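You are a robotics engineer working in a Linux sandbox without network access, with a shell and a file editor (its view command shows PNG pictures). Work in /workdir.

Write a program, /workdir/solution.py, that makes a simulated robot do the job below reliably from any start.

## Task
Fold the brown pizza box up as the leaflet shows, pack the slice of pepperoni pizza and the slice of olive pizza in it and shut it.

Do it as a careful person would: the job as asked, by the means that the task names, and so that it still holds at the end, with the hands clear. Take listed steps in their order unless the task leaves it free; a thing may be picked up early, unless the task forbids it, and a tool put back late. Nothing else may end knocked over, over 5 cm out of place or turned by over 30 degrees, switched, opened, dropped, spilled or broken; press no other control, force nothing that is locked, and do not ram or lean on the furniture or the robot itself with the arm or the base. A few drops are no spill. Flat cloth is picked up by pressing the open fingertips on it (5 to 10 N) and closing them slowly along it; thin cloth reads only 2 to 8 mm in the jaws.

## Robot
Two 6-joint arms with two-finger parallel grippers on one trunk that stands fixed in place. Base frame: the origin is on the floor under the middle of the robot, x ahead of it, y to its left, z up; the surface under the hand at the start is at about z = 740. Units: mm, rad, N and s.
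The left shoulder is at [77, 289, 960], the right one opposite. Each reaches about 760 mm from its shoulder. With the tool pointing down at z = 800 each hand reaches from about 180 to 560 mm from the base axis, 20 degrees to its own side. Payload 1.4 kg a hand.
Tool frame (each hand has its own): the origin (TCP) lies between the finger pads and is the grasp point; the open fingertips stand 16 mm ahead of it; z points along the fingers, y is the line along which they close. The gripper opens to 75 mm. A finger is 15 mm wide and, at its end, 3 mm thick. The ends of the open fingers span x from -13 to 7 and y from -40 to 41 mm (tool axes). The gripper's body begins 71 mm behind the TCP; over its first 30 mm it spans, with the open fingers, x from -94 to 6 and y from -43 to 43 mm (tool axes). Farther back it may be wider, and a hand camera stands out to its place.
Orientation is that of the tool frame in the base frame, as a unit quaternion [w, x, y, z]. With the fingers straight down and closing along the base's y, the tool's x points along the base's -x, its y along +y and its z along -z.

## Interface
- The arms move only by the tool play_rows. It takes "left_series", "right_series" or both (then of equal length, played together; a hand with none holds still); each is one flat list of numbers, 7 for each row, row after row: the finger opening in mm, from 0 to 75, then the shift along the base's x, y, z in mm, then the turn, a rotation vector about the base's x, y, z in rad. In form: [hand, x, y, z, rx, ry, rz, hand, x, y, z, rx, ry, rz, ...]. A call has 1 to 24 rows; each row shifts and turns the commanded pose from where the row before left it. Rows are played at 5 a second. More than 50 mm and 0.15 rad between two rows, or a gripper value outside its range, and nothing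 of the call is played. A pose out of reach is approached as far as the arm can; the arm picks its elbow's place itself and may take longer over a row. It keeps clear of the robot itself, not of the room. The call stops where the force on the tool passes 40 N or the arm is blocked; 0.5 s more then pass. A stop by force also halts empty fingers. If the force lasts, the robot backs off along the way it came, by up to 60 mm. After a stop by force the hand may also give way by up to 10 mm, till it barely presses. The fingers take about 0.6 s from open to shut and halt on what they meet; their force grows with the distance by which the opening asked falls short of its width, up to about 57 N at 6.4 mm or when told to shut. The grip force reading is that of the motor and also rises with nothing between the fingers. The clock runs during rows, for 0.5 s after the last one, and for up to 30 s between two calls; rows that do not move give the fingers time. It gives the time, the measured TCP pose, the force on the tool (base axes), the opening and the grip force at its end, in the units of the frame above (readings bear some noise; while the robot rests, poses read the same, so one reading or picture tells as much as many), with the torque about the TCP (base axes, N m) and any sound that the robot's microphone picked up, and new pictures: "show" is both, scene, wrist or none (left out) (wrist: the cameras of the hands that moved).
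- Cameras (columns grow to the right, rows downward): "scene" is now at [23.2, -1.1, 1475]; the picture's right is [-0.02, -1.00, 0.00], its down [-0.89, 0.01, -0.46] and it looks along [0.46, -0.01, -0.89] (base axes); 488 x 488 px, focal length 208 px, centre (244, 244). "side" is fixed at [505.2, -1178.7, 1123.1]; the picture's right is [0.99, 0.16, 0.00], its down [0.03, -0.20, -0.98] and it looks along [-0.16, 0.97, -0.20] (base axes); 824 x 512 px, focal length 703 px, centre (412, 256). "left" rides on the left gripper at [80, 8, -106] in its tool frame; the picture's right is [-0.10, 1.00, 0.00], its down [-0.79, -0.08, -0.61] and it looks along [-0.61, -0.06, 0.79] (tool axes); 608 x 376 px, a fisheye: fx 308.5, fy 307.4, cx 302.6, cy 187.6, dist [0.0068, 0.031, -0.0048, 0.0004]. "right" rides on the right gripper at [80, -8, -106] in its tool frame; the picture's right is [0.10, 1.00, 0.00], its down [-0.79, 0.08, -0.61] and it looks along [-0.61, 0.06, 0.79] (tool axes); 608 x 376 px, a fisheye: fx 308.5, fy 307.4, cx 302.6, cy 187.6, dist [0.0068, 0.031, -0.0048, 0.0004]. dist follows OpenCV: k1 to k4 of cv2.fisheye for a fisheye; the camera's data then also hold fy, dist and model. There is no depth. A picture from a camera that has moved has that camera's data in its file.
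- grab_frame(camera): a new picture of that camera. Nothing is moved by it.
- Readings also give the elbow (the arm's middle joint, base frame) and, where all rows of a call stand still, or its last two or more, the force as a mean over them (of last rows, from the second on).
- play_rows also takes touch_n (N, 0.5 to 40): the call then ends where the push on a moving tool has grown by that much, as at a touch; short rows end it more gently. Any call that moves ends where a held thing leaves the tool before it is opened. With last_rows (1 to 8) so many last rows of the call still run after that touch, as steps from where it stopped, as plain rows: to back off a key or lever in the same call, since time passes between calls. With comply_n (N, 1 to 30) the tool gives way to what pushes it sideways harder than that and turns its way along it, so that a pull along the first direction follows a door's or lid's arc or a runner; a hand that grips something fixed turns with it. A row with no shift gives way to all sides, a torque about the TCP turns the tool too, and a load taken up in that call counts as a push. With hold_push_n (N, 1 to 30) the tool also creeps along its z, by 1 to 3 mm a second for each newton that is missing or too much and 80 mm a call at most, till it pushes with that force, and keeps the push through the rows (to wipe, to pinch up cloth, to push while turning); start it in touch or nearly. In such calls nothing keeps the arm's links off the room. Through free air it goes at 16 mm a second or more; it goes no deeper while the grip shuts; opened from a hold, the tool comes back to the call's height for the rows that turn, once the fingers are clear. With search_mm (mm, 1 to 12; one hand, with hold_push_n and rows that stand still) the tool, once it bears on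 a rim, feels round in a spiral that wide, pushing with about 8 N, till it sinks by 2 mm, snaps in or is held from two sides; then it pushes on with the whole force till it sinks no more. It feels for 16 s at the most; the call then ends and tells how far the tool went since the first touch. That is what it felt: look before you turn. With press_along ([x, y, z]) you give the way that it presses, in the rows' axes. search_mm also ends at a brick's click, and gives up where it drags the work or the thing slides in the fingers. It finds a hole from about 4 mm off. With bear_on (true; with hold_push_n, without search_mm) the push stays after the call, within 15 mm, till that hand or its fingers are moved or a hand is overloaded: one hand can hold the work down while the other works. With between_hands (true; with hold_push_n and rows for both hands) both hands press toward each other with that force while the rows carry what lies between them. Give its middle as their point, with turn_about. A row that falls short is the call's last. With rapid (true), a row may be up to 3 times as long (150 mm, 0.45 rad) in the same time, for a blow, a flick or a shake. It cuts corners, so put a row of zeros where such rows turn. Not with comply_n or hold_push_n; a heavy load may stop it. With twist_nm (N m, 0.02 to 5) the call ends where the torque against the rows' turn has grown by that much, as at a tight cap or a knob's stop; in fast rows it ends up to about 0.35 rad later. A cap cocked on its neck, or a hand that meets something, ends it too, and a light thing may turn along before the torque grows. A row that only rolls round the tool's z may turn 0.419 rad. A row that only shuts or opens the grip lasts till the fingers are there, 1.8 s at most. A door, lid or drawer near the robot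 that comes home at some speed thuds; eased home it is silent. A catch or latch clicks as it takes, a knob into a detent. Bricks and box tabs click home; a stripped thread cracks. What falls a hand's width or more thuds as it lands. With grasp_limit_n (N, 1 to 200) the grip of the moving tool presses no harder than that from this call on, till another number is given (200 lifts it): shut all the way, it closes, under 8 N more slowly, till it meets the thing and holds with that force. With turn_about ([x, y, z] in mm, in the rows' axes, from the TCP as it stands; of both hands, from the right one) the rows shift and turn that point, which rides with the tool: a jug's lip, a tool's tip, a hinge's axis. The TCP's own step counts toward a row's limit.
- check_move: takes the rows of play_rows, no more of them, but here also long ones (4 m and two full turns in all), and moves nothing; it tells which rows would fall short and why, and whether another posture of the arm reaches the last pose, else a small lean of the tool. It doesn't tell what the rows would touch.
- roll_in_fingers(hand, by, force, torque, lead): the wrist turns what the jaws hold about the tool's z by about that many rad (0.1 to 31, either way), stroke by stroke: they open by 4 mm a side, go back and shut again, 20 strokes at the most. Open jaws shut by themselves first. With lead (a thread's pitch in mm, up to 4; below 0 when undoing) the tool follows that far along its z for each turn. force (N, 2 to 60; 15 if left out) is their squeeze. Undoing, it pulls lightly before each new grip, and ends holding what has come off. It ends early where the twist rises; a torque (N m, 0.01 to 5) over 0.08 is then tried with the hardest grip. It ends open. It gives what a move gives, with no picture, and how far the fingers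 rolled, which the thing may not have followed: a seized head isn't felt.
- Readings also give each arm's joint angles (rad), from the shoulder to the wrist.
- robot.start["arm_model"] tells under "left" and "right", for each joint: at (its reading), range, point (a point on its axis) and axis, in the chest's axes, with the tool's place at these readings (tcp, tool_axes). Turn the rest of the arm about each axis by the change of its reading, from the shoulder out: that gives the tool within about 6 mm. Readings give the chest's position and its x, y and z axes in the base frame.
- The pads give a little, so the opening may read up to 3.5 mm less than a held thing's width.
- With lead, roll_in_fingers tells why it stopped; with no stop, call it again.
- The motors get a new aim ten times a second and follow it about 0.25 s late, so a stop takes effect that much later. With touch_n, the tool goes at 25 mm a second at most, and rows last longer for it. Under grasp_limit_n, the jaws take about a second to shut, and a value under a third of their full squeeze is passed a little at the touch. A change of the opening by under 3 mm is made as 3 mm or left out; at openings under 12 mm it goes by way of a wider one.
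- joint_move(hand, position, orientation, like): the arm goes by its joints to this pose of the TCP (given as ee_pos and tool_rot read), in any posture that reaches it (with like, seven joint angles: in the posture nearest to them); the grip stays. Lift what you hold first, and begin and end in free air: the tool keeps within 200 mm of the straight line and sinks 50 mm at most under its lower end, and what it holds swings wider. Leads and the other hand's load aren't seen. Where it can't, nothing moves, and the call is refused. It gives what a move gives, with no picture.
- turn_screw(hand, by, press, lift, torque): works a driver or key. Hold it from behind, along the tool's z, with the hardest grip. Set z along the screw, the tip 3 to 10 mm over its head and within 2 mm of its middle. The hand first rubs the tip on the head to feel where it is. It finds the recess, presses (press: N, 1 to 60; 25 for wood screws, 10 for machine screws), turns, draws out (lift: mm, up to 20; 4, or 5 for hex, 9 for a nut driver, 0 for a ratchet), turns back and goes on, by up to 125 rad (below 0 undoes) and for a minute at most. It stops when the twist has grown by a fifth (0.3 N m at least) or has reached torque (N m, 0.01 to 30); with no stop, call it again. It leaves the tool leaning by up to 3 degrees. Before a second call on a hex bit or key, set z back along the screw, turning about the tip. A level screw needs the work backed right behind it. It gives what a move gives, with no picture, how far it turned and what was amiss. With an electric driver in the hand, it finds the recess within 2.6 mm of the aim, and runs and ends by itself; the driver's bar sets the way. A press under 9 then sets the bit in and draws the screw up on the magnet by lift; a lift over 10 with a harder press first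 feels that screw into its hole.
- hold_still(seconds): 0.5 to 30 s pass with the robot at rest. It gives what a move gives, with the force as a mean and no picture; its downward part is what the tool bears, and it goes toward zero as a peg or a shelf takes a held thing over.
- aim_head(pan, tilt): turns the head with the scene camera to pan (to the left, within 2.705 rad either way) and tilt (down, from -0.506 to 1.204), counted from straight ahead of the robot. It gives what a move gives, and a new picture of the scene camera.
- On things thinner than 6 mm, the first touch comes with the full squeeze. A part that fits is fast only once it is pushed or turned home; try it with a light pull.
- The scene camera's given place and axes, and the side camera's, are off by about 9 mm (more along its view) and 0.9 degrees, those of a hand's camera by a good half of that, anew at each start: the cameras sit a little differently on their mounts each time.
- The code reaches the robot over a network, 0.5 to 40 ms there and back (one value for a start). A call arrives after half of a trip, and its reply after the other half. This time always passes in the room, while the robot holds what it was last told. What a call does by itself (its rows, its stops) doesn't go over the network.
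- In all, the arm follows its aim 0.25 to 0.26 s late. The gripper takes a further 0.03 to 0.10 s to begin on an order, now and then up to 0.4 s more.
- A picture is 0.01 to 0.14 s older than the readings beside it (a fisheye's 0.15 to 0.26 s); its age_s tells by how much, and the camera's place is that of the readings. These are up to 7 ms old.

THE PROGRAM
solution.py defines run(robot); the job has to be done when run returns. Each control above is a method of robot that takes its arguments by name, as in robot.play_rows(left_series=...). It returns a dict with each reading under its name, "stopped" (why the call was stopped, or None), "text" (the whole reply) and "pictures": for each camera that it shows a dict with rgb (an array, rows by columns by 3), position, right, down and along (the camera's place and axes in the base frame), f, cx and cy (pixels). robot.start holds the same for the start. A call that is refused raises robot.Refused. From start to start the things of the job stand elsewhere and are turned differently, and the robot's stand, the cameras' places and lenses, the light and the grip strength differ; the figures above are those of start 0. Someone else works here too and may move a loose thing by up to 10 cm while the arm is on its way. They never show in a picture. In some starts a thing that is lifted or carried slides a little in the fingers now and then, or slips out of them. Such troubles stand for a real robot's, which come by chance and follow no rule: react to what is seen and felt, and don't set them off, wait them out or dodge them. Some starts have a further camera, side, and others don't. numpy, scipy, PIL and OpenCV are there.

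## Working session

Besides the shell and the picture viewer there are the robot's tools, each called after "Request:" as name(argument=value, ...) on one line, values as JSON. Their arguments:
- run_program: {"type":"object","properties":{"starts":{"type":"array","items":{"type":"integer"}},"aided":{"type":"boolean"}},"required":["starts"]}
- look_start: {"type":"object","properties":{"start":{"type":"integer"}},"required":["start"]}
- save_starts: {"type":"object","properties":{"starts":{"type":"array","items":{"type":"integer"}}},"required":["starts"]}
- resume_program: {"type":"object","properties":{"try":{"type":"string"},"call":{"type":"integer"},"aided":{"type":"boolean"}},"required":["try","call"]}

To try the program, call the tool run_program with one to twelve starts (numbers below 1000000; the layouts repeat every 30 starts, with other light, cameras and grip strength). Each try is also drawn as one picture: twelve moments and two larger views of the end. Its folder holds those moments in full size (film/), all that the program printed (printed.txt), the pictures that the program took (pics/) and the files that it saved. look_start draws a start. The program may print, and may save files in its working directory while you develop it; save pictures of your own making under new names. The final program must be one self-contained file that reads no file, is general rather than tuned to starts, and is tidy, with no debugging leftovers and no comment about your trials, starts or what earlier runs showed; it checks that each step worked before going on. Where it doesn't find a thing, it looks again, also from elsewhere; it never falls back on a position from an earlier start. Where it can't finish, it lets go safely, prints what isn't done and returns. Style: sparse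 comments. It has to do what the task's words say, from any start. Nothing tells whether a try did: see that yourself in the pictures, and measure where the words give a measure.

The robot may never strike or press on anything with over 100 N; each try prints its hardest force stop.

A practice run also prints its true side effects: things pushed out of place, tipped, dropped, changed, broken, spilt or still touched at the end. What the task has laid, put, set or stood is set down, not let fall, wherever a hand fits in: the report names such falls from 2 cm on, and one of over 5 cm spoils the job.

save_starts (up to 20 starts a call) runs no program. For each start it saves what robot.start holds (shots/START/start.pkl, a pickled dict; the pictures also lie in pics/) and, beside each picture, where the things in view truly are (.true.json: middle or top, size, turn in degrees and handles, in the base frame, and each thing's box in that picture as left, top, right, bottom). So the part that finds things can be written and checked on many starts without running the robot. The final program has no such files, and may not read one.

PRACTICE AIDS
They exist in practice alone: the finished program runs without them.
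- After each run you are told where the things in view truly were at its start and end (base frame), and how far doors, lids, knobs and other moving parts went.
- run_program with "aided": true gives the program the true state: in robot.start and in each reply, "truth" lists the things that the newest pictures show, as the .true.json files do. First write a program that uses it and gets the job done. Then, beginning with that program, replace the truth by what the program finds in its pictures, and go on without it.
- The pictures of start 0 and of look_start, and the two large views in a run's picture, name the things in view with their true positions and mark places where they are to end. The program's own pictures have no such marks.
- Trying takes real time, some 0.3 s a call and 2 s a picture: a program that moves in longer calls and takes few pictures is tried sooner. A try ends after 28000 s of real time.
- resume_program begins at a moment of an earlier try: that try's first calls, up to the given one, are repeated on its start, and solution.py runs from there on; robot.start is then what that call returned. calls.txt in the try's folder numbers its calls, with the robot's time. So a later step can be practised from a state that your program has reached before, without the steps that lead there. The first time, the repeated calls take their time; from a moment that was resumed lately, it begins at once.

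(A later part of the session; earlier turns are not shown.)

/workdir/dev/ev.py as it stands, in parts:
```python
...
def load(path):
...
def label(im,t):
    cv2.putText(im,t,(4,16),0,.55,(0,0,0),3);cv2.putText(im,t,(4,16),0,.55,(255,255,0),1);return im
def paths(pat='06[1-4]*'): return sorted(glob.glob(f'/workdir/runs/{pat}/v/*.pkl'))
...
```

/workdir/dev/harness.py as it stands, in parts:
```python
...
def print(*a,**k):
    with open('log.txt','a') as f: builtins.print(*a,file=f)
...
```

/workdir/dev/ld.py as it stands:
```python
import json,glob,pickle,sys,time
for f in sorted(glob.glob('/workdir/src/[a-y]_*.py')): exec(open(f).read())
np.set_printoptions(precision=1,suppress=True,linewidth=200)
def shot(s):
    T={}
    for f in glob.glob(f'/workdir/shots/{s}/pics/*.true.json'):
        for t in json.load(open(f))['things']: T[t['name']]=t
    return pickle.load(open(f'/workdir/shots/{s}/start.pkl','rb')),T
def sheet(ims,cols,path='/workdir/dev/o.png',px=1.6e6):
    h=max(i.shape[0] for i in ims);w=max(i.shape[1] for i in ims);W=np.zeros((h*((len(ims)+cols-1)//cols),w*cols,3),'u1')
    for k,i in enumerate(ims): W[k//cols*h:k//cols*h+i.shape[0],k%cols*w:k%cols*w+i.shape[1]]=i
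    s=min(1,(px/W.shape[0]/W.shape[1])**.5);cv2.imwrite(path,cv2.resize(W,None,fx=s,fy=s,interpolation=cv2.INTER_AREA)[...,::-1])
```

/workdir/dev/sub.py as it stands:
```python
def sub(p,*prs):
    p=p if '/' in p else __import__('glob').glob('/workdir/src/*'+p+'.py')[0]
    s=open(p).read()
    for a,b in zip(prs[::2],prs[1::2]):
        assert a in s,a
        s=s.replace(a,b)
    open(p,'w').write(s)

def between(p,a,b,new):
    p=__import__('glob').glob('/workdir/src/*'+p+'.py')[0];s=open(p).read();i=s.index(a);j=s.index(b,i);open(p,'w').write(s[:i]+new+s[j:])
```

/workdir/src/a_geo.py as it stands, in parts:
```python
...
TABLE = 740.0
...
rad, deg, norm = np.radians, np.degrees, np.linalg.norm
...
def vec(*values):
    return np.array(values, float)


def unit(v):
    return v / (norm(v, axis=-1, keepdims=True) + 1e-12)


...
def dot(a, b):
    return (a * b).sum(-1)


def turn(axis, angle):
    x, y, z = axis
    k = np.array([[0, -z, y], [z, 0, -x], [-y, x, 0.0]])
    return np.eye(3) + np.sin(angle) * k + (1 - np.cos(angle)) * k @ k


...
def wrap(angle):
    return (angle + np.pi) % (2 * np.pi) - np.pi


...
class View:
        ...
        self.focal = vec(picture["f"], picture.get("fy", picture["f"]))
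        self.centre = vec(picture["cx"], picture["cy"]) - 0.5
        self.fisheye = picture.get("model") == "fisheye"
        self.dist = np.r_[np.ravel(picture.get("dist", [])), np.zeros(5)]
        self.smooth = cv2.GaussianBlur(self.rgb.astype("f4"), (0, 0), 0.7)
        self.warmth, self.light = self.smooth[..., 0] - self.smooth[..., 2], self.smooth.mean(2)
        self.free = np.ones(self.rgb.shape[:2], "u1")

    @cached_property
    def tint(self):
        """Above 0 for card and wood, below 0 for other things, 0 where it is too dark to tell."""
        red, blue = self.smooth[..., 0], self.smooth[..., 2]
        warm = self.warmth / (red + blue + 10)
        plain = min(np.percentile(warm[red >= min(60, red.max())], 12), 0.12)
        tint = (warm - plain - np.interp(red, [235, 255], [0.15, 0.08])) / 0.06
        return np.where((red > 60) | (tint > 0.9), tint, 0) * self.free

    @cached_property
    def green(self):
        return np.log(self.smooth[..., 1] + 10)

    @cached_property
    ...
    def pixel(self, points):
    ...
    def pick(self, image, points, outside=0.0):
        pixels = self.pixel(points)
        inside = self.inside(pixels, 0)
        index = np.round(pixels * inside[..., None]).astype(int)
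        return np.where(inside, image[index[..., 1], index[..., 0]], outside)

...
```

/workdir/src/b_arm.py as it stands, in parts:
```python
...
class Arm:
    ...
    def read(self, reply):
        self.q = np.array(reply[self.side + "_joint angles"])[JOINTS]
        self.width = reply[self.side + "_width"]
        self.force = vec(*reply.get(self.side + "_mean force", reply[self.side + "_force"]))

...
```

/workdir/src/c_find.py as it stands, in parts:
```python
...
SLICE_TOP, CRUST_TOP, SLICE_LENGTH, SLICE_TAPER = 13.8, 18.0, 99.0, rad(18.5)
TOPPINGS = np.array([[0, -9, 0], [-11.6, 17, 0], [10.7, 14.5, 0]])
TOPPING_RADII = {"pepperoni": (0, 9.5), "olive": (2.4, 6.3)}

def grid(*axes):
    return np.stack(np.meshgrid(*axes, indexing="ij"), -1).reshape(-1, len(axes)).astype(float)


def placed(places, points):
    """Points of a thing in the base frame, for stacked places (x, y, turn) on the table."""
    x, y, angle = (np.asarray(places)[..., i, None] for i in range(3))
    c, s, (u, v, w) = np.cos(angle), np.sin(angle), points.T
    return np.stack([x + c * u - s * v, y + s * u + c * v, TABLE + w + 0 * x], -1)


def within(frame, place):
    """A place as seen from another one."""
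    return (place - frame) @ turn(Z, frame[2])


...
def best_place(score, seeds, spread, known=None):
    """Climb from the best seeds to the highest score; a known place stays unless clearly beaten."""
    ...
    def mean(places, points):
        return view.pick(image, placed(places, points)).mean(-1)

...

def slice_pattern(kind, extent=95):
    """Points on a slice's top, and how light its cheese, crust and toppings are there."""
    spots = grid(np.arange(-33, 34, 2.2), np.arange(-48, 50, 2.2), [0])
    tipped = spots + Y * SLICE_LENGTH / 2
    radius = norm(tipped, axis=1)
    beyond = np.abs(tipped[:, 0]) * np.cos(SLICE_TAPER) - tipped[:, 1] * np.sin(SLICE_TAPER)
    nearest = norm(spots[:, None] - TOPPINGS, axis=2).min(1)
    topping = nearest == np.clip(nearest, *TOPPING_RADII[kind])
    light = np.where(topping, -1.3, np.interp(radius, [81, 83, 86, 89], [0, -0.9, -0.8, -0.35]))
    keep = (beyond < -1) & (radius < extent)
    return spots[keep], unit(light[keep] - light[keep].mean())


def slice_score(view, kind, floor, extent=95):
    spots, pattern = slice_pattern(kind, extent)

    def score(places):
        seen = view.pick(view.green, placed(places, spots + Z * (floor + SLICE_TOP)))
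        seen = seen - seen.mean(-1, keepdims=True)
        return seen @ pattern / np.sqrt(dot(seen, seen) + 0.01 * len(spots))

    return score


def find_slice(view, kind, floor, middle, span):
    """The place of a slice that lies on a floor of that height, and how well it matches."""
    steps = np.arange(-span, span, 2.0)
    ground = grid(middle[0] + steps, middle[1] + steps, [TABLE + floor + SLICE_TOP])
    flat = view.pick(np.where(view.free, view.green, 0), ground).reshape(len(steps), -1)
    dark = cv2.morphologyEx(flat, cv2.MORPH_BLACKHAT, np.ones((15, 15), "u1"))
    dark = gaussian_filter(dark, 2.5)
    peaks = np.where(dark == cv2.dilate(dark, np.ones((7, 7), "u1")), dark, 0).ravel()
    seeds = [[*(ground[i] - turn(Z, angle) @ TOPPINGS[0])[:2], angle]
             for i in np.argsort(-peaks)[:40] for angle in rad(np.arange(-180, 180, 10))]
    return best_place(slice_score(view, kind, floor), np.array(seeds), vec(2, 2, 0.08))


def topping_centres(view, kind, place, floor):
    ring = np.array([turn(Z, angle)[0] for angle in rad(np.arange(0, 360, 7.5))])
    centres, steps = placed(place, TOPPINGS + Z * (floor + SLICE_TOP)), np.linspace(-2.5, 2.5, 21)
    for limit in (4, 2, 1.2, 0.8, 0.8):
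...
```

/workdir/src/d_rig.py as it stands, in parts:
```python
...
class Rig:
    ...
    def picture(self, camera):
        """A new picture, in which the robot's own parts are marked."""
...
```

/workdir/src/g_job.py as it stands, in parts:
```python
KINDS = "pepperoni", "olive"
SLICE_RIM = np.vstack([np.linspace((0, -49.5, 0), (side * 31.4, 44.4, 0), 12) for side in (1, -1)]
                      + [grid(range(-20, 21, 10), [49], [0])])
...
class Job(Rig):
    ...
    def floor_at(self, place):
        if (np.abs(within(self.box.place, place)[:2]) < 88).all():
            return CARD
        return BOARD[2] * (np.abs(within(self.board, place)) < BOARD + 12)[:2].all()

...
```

View /workdir/dev/o.png

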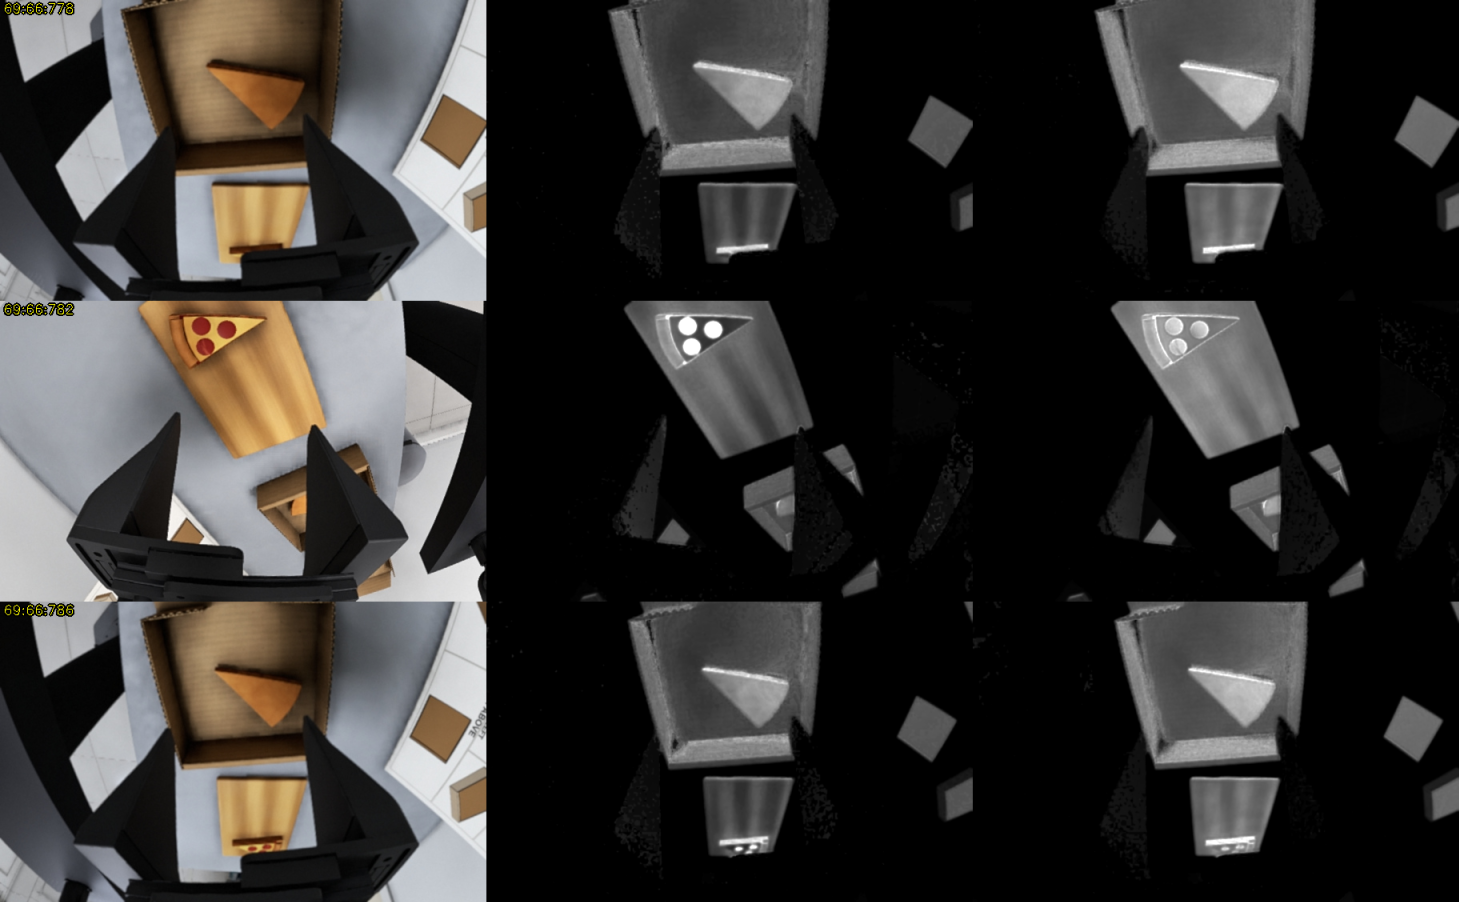

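```bash
cd /workdir && export OMP_NUM_THREADS=1; cat > /tmp/g3.py <<'EOF'
exec(open('/workdir/dev/ev.py').read())
def mk(view,img,kind,floor,extent,squash,degree,noise=0.01):
    spots,pattern=slice_pattern(kind,extent)
    u,v=(spots[:,:2]/50).T
    B=np.linalg.qr(np.array([u**i*v**j for i in range(degree+1) for j in range(degree+1-i)]).T)[0]
    pattern=unit(pattern-B@(B.T@pattern))
    pts=spots*vec(squash,1,1)+Z*(floor+SLICE_TOP)
    def score(places):
        seen=view.pick(img,placed(places,pts));seen=seen-(seen@B)@B.T
        return seen@pattern/np.sqrt(dot(seen,seen)+noise*len(spots))
    return score
rng=np.random.default_rng(0);R=[];per={}
for p in paths('06[4-9]*'):
    rec=pickle.load(open(p,'rb'))
    if rec['cam']=='scene' or not any(k in rec['by'] for k in('spot_slices','find_slices','serve','pack','sight','take')) or rec.get('offset') is None: continue
    run=p.split('/')[3];per[run]=per.get(run,0)+1
    if per[run]>(40 if run in('066_start2','064_start15') else 9): continue
    try: job,v,rec=load(p)
    except Exception as e: continue
    L=np.log(v.smooth+10);imgs=[L[...,1],L[...,1]-.5*L[...,2],1.5*(L[...,1]-L[...,2])]
    for kind in KINDS:
        t=rec['T'].get(f'slice of {kind} pizza')
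        if not t or t['tilt']>6: continue
        pl=vec(*t['centre'][:2],rad(t['yaw']))+rec['offset'];floor=t['centre'][2]-749
        if v.pick(v.free,placed(pl,SLICE_RIM*.6+Z*(floor+13))).mean()<.95 or norm(v.p-vec(*t['centre']))>340: continue
        seeds=pl+grid(*[np.arange(-18,19,3)]*2,[0]);sq=.88 if floor>18 else 1
        M=[best_place(mk(v,im,kind,floor,95,sq,d),seeds,vec(1.5,1.5,.05))[1] for im,d in((imgs[0],0),(imgs[0],3),(imgs[1],3),(imgs[2],3),(imgs[2],0))]
        other=KINDS[kind==KINDS[0]]
        W=[best_place(mk(v,im,other,floor,95,sq,d),seeds,vec(1.5,1.5,.05))[1] for im,d in((imgs[0],0),(imgs[0],3),(imgs[1],3),(imgs[2],3),(imgs[2],0))]
        R.append((run,rec['id'],kind,M,W))
pickle.dump(R,open('/tmp/g3.pkl','wb'))
np.set_printoptions(precision=2)
for run in per:
    for kind in KINDS:
        A=[r for r in R if r[0]==run and r[2]==kind]
        if A: print(run,kind[:3],len(A),np.min([r[3] for r in A],0),np.max([r[4] for r in A],0),min(A,key=lambda r:r[3][2])[1])
EOF
time python3 /tmp/g3.py
```

```text
064_start21 pep 1 [0.61 0.64 0.67 0.73 0.73] [0.33 0.36 0.39 0.46 0.43] 64:21:627
064_start21 oli 1 [0.6  0.62 0.6  0.34 0.34] [0.47 0.63 0.63 0.45 0.5 ] 64:21:645
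064_start22 pep 1 [0.89 0.91 0.87 0.71 0.7 ] [0.52 0.51 0.49 0.43 0.31] 64:22:553
064_start22 oli 3 [0.43 0.42 0.46 0.47 0.47] [0.59 0.6  0.59 0.46 0.47] 64:22:553
066_start2 pep 9 [0.43 0.63 0.65 0.46 0.32] [0.58 0.59 0.56 0.42 0.25] 66:2:739
066_start2 oli 2 [0.87 0.89 0.84 0.38 0.25] [0.51 0.56 0.54 0.4  0.29] 66:2:859
066_start26 pep 1 [0.29 0.35 0.3  0.32 0.44] [0.32 0.28 0.28 0.26 0.3 ] 66:26:597
066_start26 oli 2 [0.82 0.84 0.82 0.6  0.58] [0.59 0.58 0.56 0.44 0.43] 66:26:580
066_start8 oli 1 [0.85 0.86 0.81 0.36 0.34] [0.49 0.54 0.52 0.31 0.39] 66:8:639
067_start0 oli 3 [0.8  0.81 0.71 0.34 0.36] [0.49 0.54 0.5  0.36 0.39] 67:0:707
067_start16 oli 2 [0.44 0.41 0.42 0.42 0.25] [0.49 0.55 0.53 0.49 0.53] 67:16:610
067_start27 pep 1 [0.42 0.58 0.63 0.62 0.62] [0.43 0.45 0.4  0.34 0.33] 67:27:585
067_start27 oli 2 [0.79 0.87 0.82 0.4  0.43] [0.5  0.55 0.53 0.37 0.37] 67:27:555
067_start3 pep 1 [0.51 0.44 0.43 0.42 0.47] [0.35 0.32 0.33 0.35 0.34] 67:3:832
067_start3 oli 5 [0.74 0.73 0.73 0.49 0.49] [0.64 0.63 0.61 0.49 0.47] 67:3:843
067_start4 pep 3 [0.68 0.9  0.89 0.75 0.69] [0.55 0.56 0.55 0.57 0.54] 67:4:751
067_start4 oli 2 [0.87 0.89 0.84 0.65 0.64] [0.58 0.57 0.55 0.45 0.45] 67:4:708
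067_start5 pep 1 [0.57 0.7  0.71 0.62 0.63] [0.42 0.38 0.37 0.4  0.37] 67:5:663
067_start5 oli 3 [0.49 0.77 0.76 0.43 0.42] [0.57 0.57 0.57 0.52 0.47] 67:5:632
067_start6 oli 1 [0.84 0.86 0.8  0.41 0.36] [0.47 0.54 0.52 0.35 0.42] 67:6:713
069_start78 pep 2 [0.86 0.88 0.85 0.66 0.6 ] [0.61 0.6  0.57 0.52 0.46] 69:78:681
real	0m57.859s
user	0m52.655s
sys	0m5.086s
```

```bash
cd /workdir && export OMP_NUM_THREADS=1; rm -f dev/o.png; cat > /tmp/g4.py <<'EOF'
exec(open('/workdir/dev/ev.py').read())
ims=[]
for i in '66:2:739 67:27:585 64:21:627 64:21:645 64:22:553 66:26:597 67:16:610 67:3:832 67:5:663'.split():
    job,v,rec=load(i);ims.append(label(cv2.resize(v.rgb,None,fx=.7,fy=.7,interpolation=cv2.INTER_AREA),i+' '+rec['by'][-2]))
cv2.imwrite('/workdir/dev/o.png',np.vstack([np.hstack(ims[k:k+3]) for k in(0,3,6)])[...,::-1])
EOF
python3 /tmp/g4.py
```

```text
(no output)
```

View /workdir/dev/o.png

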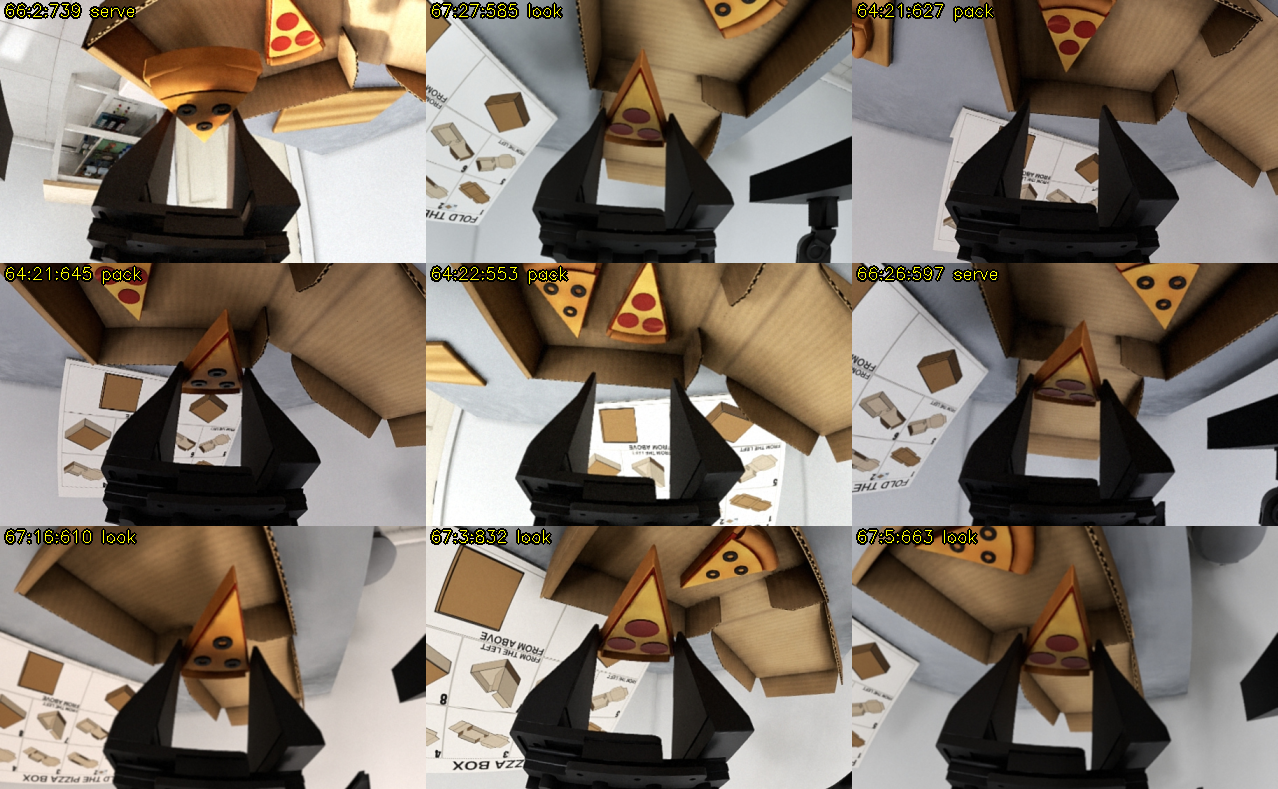

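```bash
cd /workdir && export OMP_NUM_THREADS=1; mkdir -p old/v5 && cp src/*.py old/v5/ && python3 - <<'EOF'
import sys;sys.path.insert(0,'dev')
from sub import *
s=open('src/c_find.py').read()
s=s[:s.index('def slice_pattern')]+'''def slice_pattern(kind, extent=95):
    """Points on a slice's top and how light it is there; if it is upturned, how red."""
    spots = grid(np.arange(-44, 45, 2.2), np.arange(-61.2, 62, 2.2), [SLICE_TOP])
    across, along = np.abs(spots[:, 0]), spots[:, 1] + SLICE_LENGTH / 2
    radius, beyond = np.hypot(across, along), across * np.cos(SLICE_TAPER) - along * np.sin(SLICE_TAPER)
    if kind == UPTURNED:
        beyond = np.maximum(beyond, radius - SLICE_LENGTH)
        return spots[beyond < 11] - 4 * Z, np.interp(beyond[beyond < 11], [-2, 4], [1, 0])
    nearest = norm(spots[:, None, :2] - TOPPINGS[:, :2], axis=2).min(1)
    topping = nearest == np.clip(nearest, *TOPPING_RADII[kind])
    light = np.where(topping, -1.3, np.interp(radius, [81, 83, 86, 89], [0, -0.9, -0.8, -0.35]))
    keep = (beyond < -1) & (radius < extent)
    return spots[keep], light[keep]


def slice_score(view, kind, floor, extent=95, squash=1):
    """A score of places: how well the picture matches a slice there, soft shadows aside."""
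    spots, pattern = slice_pattern(kind, extent)
    image, order = (view.redness, 2) if kind == UPTURNED else (view.green, 4)
    u, v, _ = spots.T / 50
    shades = np.linalg.qr(np.transpose([u ** i * v ** j for i in range(order) for j in range(order - i)]))[0]
    pattern = unit(pattern - pattern @ shades @ shades.T)

    def score(places):
        seen = view.pick(image, placed(places, spots * vec(squash, 1, 1) + floor * Z))
        seen = seen - seen @ shades @ shades.T
        return seen @ pattern / np.sqrt(dot(seen, seen) + 0.01 * len(spots))

    return score


def find_slice(view, kind, floor, middle, span):
    """The place of a slice that lies on a floor of that height, and how well it matches."""
    image, size, spot = (-view.redness, 35, 22 * Y) if kind == UPTURNED else (view.green, 15, TOPPINGS[0])
    steps = np.arange(-span, span, 2.0)
    ground = grid(middle[0] + steps, middle[1] + steps, [TABLE + floor + SLICE_TOP])
    flat = view.pick(np.where(view.free, image, 0), ground).reshape(len(steps), -1)
    blobs = gaussian_filter(cv2.morphologyEx(flat, cv2.MORPH_BLACKHAT, np.ones((size, size), "u1")), size / 6)
    peaks = np.where(blobs == cv2.dilate(blobs, np.ones((7, 7), "u1")), blobs, 0).ravel()
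    seeds = [[*(ground[i] - turn(Z, angle) @ spot)[:2], angle]
             for i in np.argsort(-peaks)[:40] for angle in rad(np.arange(-180, 180, 10))]
    return best_place(slice_score(view, kind, floor), np.array(seeds), vec(2, 2, 0.08))


def gauge_slice(view, kind, place, floor, squash):
    """From near by, where the fingers may hide the crust: a slice's place and its mark."""
    seeds = place + grid(*[np.arange(-21, 22, 3)] * 2, rad([-10, 0, 10]))
    return best_place(slice_score(view, kind, floor, 76, squash), seeds, vec(1.5, 1.5, 0.05))
'''
s=s.replace('TOPPING_RADII = {','UPTURNED = "upturned"\nTOPPING_RADII = {')
open('src/c_find.py','w').write(s)
sub('geo','''    @cached_property
    def brown(self):''','''    @cached_property
    def redness(self):
        return 4 * (np.log(self.smooth[..., 0] + 10) - self.green)

    @cached_property
    def brown(self):''')
EOF
cat > /tmp/s1.py <<'EOF'
exec(open('/workdir/dev/ev.py').read())
import sys
per={};R=[]
for p in paths('06[6-9]*')[int(sys.argv[1])::2]:
    rec=pickle.load(open(p,'rb'))
    if rec['cam']=='scene' or not any(k in rec['by'] for k in('spot_slices','spot_slice','find_slices')) or rec.get('offset') is None: continue
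    run=p.split('/')[3];per[run]=per.get(run,0)+1
    if per[run]>(16 if run=='069_start66' else 5): continue
    job,v,rec=load(p);near=vec(*v.ground(vec(304,170),752)[:2],0)
    o=f'{rec["id"]:11s}'
    for kind in (*KINDS,UPTURNED):
        pl,_=find_slice(v,kind,job.floor_at(near),near,200);fl=job.floor_at(pl);pl,m=find_slice(v,kind,fl,pl,50)
        T=[t for k,t in rec['T'].items() if 'slice' in k and (t['tilt']>150 if kind==UPTURNED else kind in k and t['tilt']<20)]
        e=within(vec(*T[0]['centre'][:2],rad(T[0]['yaw']))+rec['offset'],pl) if T else vec(99,99,0)
        ok=norm(e[:2])<18
        o+=f' | {kind[:3]} {m:.2f}'+(f' T{np.round(e[:2])}{deg(wrap(e[2])):.0f}' if ok else ' -')
        R.append((kind,ok,m,rec['id']))
    if run=='069_start66': print(o,flush=True)
for kind in (*KINDS,UPTURNED):
    print(kind,'true',[(round(m,2),i) for k,ok,m,i in sorted(R,key=lambda r:r[2]) if k==kind and ok][:5],'false',[(round(m,2),i) for k,ok,m,i in sorted(R,key=lambda r:-r[2]) if k==kind and not ok][:5])
EOF
(python3 /tmp/s1.py 0 > /tmp/s1a.txt & python3 /tmp/s1.py 1 > /tmp/s1b.txt; wait); cat /tmp/s1a.txt /tmp/s1b.txt | sed 's/np.float64//g'
```

```text
69:66:719   | pep 0.45 - | oli 0.35 - | upt 0.05 -
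69:66:723   | pep 0.49 - | oli 0.37 - | upt 0.61 -
69:66:782   | pep 0.45 - | oli 0.38 - | upt 0.12 -
69:66:790   | pep 0.45 - | oli 0.36 - | upt 0.54 T[-12.  -4.]-179
69:66:796   | pep 0.40 - | oli 0.41 - | upt 0.61 -
69:66:805   | pep 0.44 - | oli 0.31 - | upt 0.46 -
69:66:815   | pep 0.38 - | oli 0.41 - | upt 0.62 -
69:66:824   | pep 0.49 - | oli 0.37 - | upt 0.73 -
69:66:840   | pep 0.50 - | oli 0.35 - | upt 0.78 T[ 6. -7.]-176
69:66:847   | pep 0.42 - | oli 0.31 - | upt 0.57 -
69:66:854   | pep 0.46 - | oli 0.33 - | upt 0.72 -
69:66:864   | pep 0.48 - | oli 0.32 - | upt 0.58 -
69:66:874   | pep 0.38 - | oli 0.31 - | upt 0.33 -
69:66:883   | pep 0.48 - | oli 0.35 - | upt 0.61 -
69:66:890   | pep 0.45 - | oli 0.41 - | upt 0.17 -
69:66:898   | pep 0.45 - | oli 0.37 - | upt 0.70 -
pepperoni true [((0.7), '66:2:666'), ((0.72), '67:5:675'), ((0.75), '67:27:598'), ((0.86), '69:78:759'), ((0.86), '69:78:800')] false [((0.57), '67:16:682'), ((0.56), '69:60:914'), ((0.55), '67:16:632'), ((0.55), '67:0:725'), ((0.54), '67:6:713')]
olive true [((0.45), '67:0:707'), ((0.46), '69:60:914'), ((0.56), '67:16:623'), ((0.85), '67:6:713'), ((0.86), '66:8:639')] false [((0.6), '69:78:681'), ((0.59), '69:78:700'), ((0.59), '69:78:759'), ((0.59), '66:2:674'), ((0.59), '66:26:618')]
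upturned true [((0.54), '69:66:790'), ((0.78), '69:66:840')] false [((0.89), '67:0:725'), ((0.8), '66:2:674'), ((0.79), '69:76:668'), ((0.78), '69:76:754'), ((0.78), '67:0:707')]
69:66:665   | pep 0.45 - | oli 0.32 - | upt 0.50 -
69:66:689   | pep 0.45 - | oli 0.33 - | upt 0.59 -
69:66:751   | pep 0.45 - | oli 0.34 - | upt 0.08 -
69:66:755   | pep 0.42 - | oli 0.34 - | upt 0.59 -
69:66:786   | pep 0.45 - | oli 0.31 - | upt 0.79 T[ 4. -7.]-178
69:66:793   | pep 0.37 - | oli 0.32 - | upt 0.54 -
69:66:800   | pep 0.47 - | oli 0.38 - | upt 0.80 T[ -8. -12.]-171
69:66:810   | pep 0.43 - | oli 0.33 - | upt 0.72 T[1. 7.]-180
69:66:820   | pep 0.39 - | oli 0.32 - | upt 0.30 -
69:66:829   | pep 0.49 - | oli 0.34 - | upt 0.63 -
69:66:836   | pep 0.46 - | oli 0.40 - | upt 0.17 -
69:66:844   | pep 0.44 - | oli 0.34 - | upt 0.71 -
69:66:850   | pep 0.42 - | oli 0.40 - | upt 0.61 -
69:66:859   | pep 0.44 - | oli 0.36 - | upt 0.45 -
69:66:869   | pep 0.38 - | oli 0.39 - | upt 0.69 -
69:66:878   | pep 0.49 - | oli 0.33 - | upt 0.84 -
pepperoni true [] false [((0.58), '66:26:582'), ((0.57), '67:4:710'), ((0.56), '66:8:669'), ((0.55), '67:3:819'), ((0.54), '67:27:557')]
olive true [((0.39), '67:0:720'), ((0.83), '66:8:669'), ((0.84), '66:26:582'), ((0.86), '67:5:645'), ((0.86), '67:0:671')] false [((0.4), '69:66:850'), ((0.4), '69:66:836'), ((0.4), '67:6:655'), ((0.39), '69:66:869'), ((0.39), '67:3:849')]
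upturned true [((0.72), '69:66:810'), ((0.79), '69:66:786'), ((0.8), '69:66:800')] false [((0.84), '69:66:878'), ((0.8), '67:27:557'), ((0.8), '67:0:671'), ((0.79), '69:78:704'), ((0.78), '69:76:787')]
```

```bash
cd /workdir && export OMP_NUM_THREADS=1; rm -f dev/o.png; python3 - <<'EOF'
import sys;sys.path.insert(0,'dev')
from sub import *
sub('geo','''        return 4 * (np.log(self.smooth[..., 0] + 10) - self.green)
''','''        """About 1 for baked dough, 0 for card and paler things."""
        red = np.log(self.smooth[..., 0] + 10) - self.green
        return np.clip(5 * (red - np.percentile(red[self.brown == self.brown.max()], 30)), 0, 1)
''')
EOF
cat > /tmp/u2.py <<'EOF'
exec(open('/workdir/dev/ev.py').read())
import sys
ims=[]
for i in sys.argv[1:]:
    job,v,rec=load(i);v=job.picture(rec['cam']);near=vec(*v.ground(vec(304,170),752)[:2],0);kind=UPTURNED
    pl,_=find_slice(v,kind,job.floor_at(near),near,200);fl=job.floor_at(pl);pl,m=find_slice(v,kind,fl,pl,50)
    im=np.repeat(np.uint8(v.redness*255)[...,None],3,2)//2+v.rgb//2
    for u in v.pixel(placed(pl,SLICE_RIM+Z*(fl+10))): cv2.circle(im,tuple(int(x) for x in u),2,(0,255,0),-1)
    ims.append(label(cv2.resize(im,None,fx=.7,fy=.7,interpolation=cv2.INTER_AREA),f'{i} {m:.2f}'))
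cv2.imwrite('/workdir/dev/o.png',np.vstack([np.hstack(ims[k:k+3]) for k in range(0,len(ims),3)])[...,::-1])
EOF
python3 /tmp/u2.py 69:66:786 69:66:810 69:66:800 69:66:878 67:0:725 66:2:674 69:76:668 67:27:557 69:78:704
```

```text
(no output)
```

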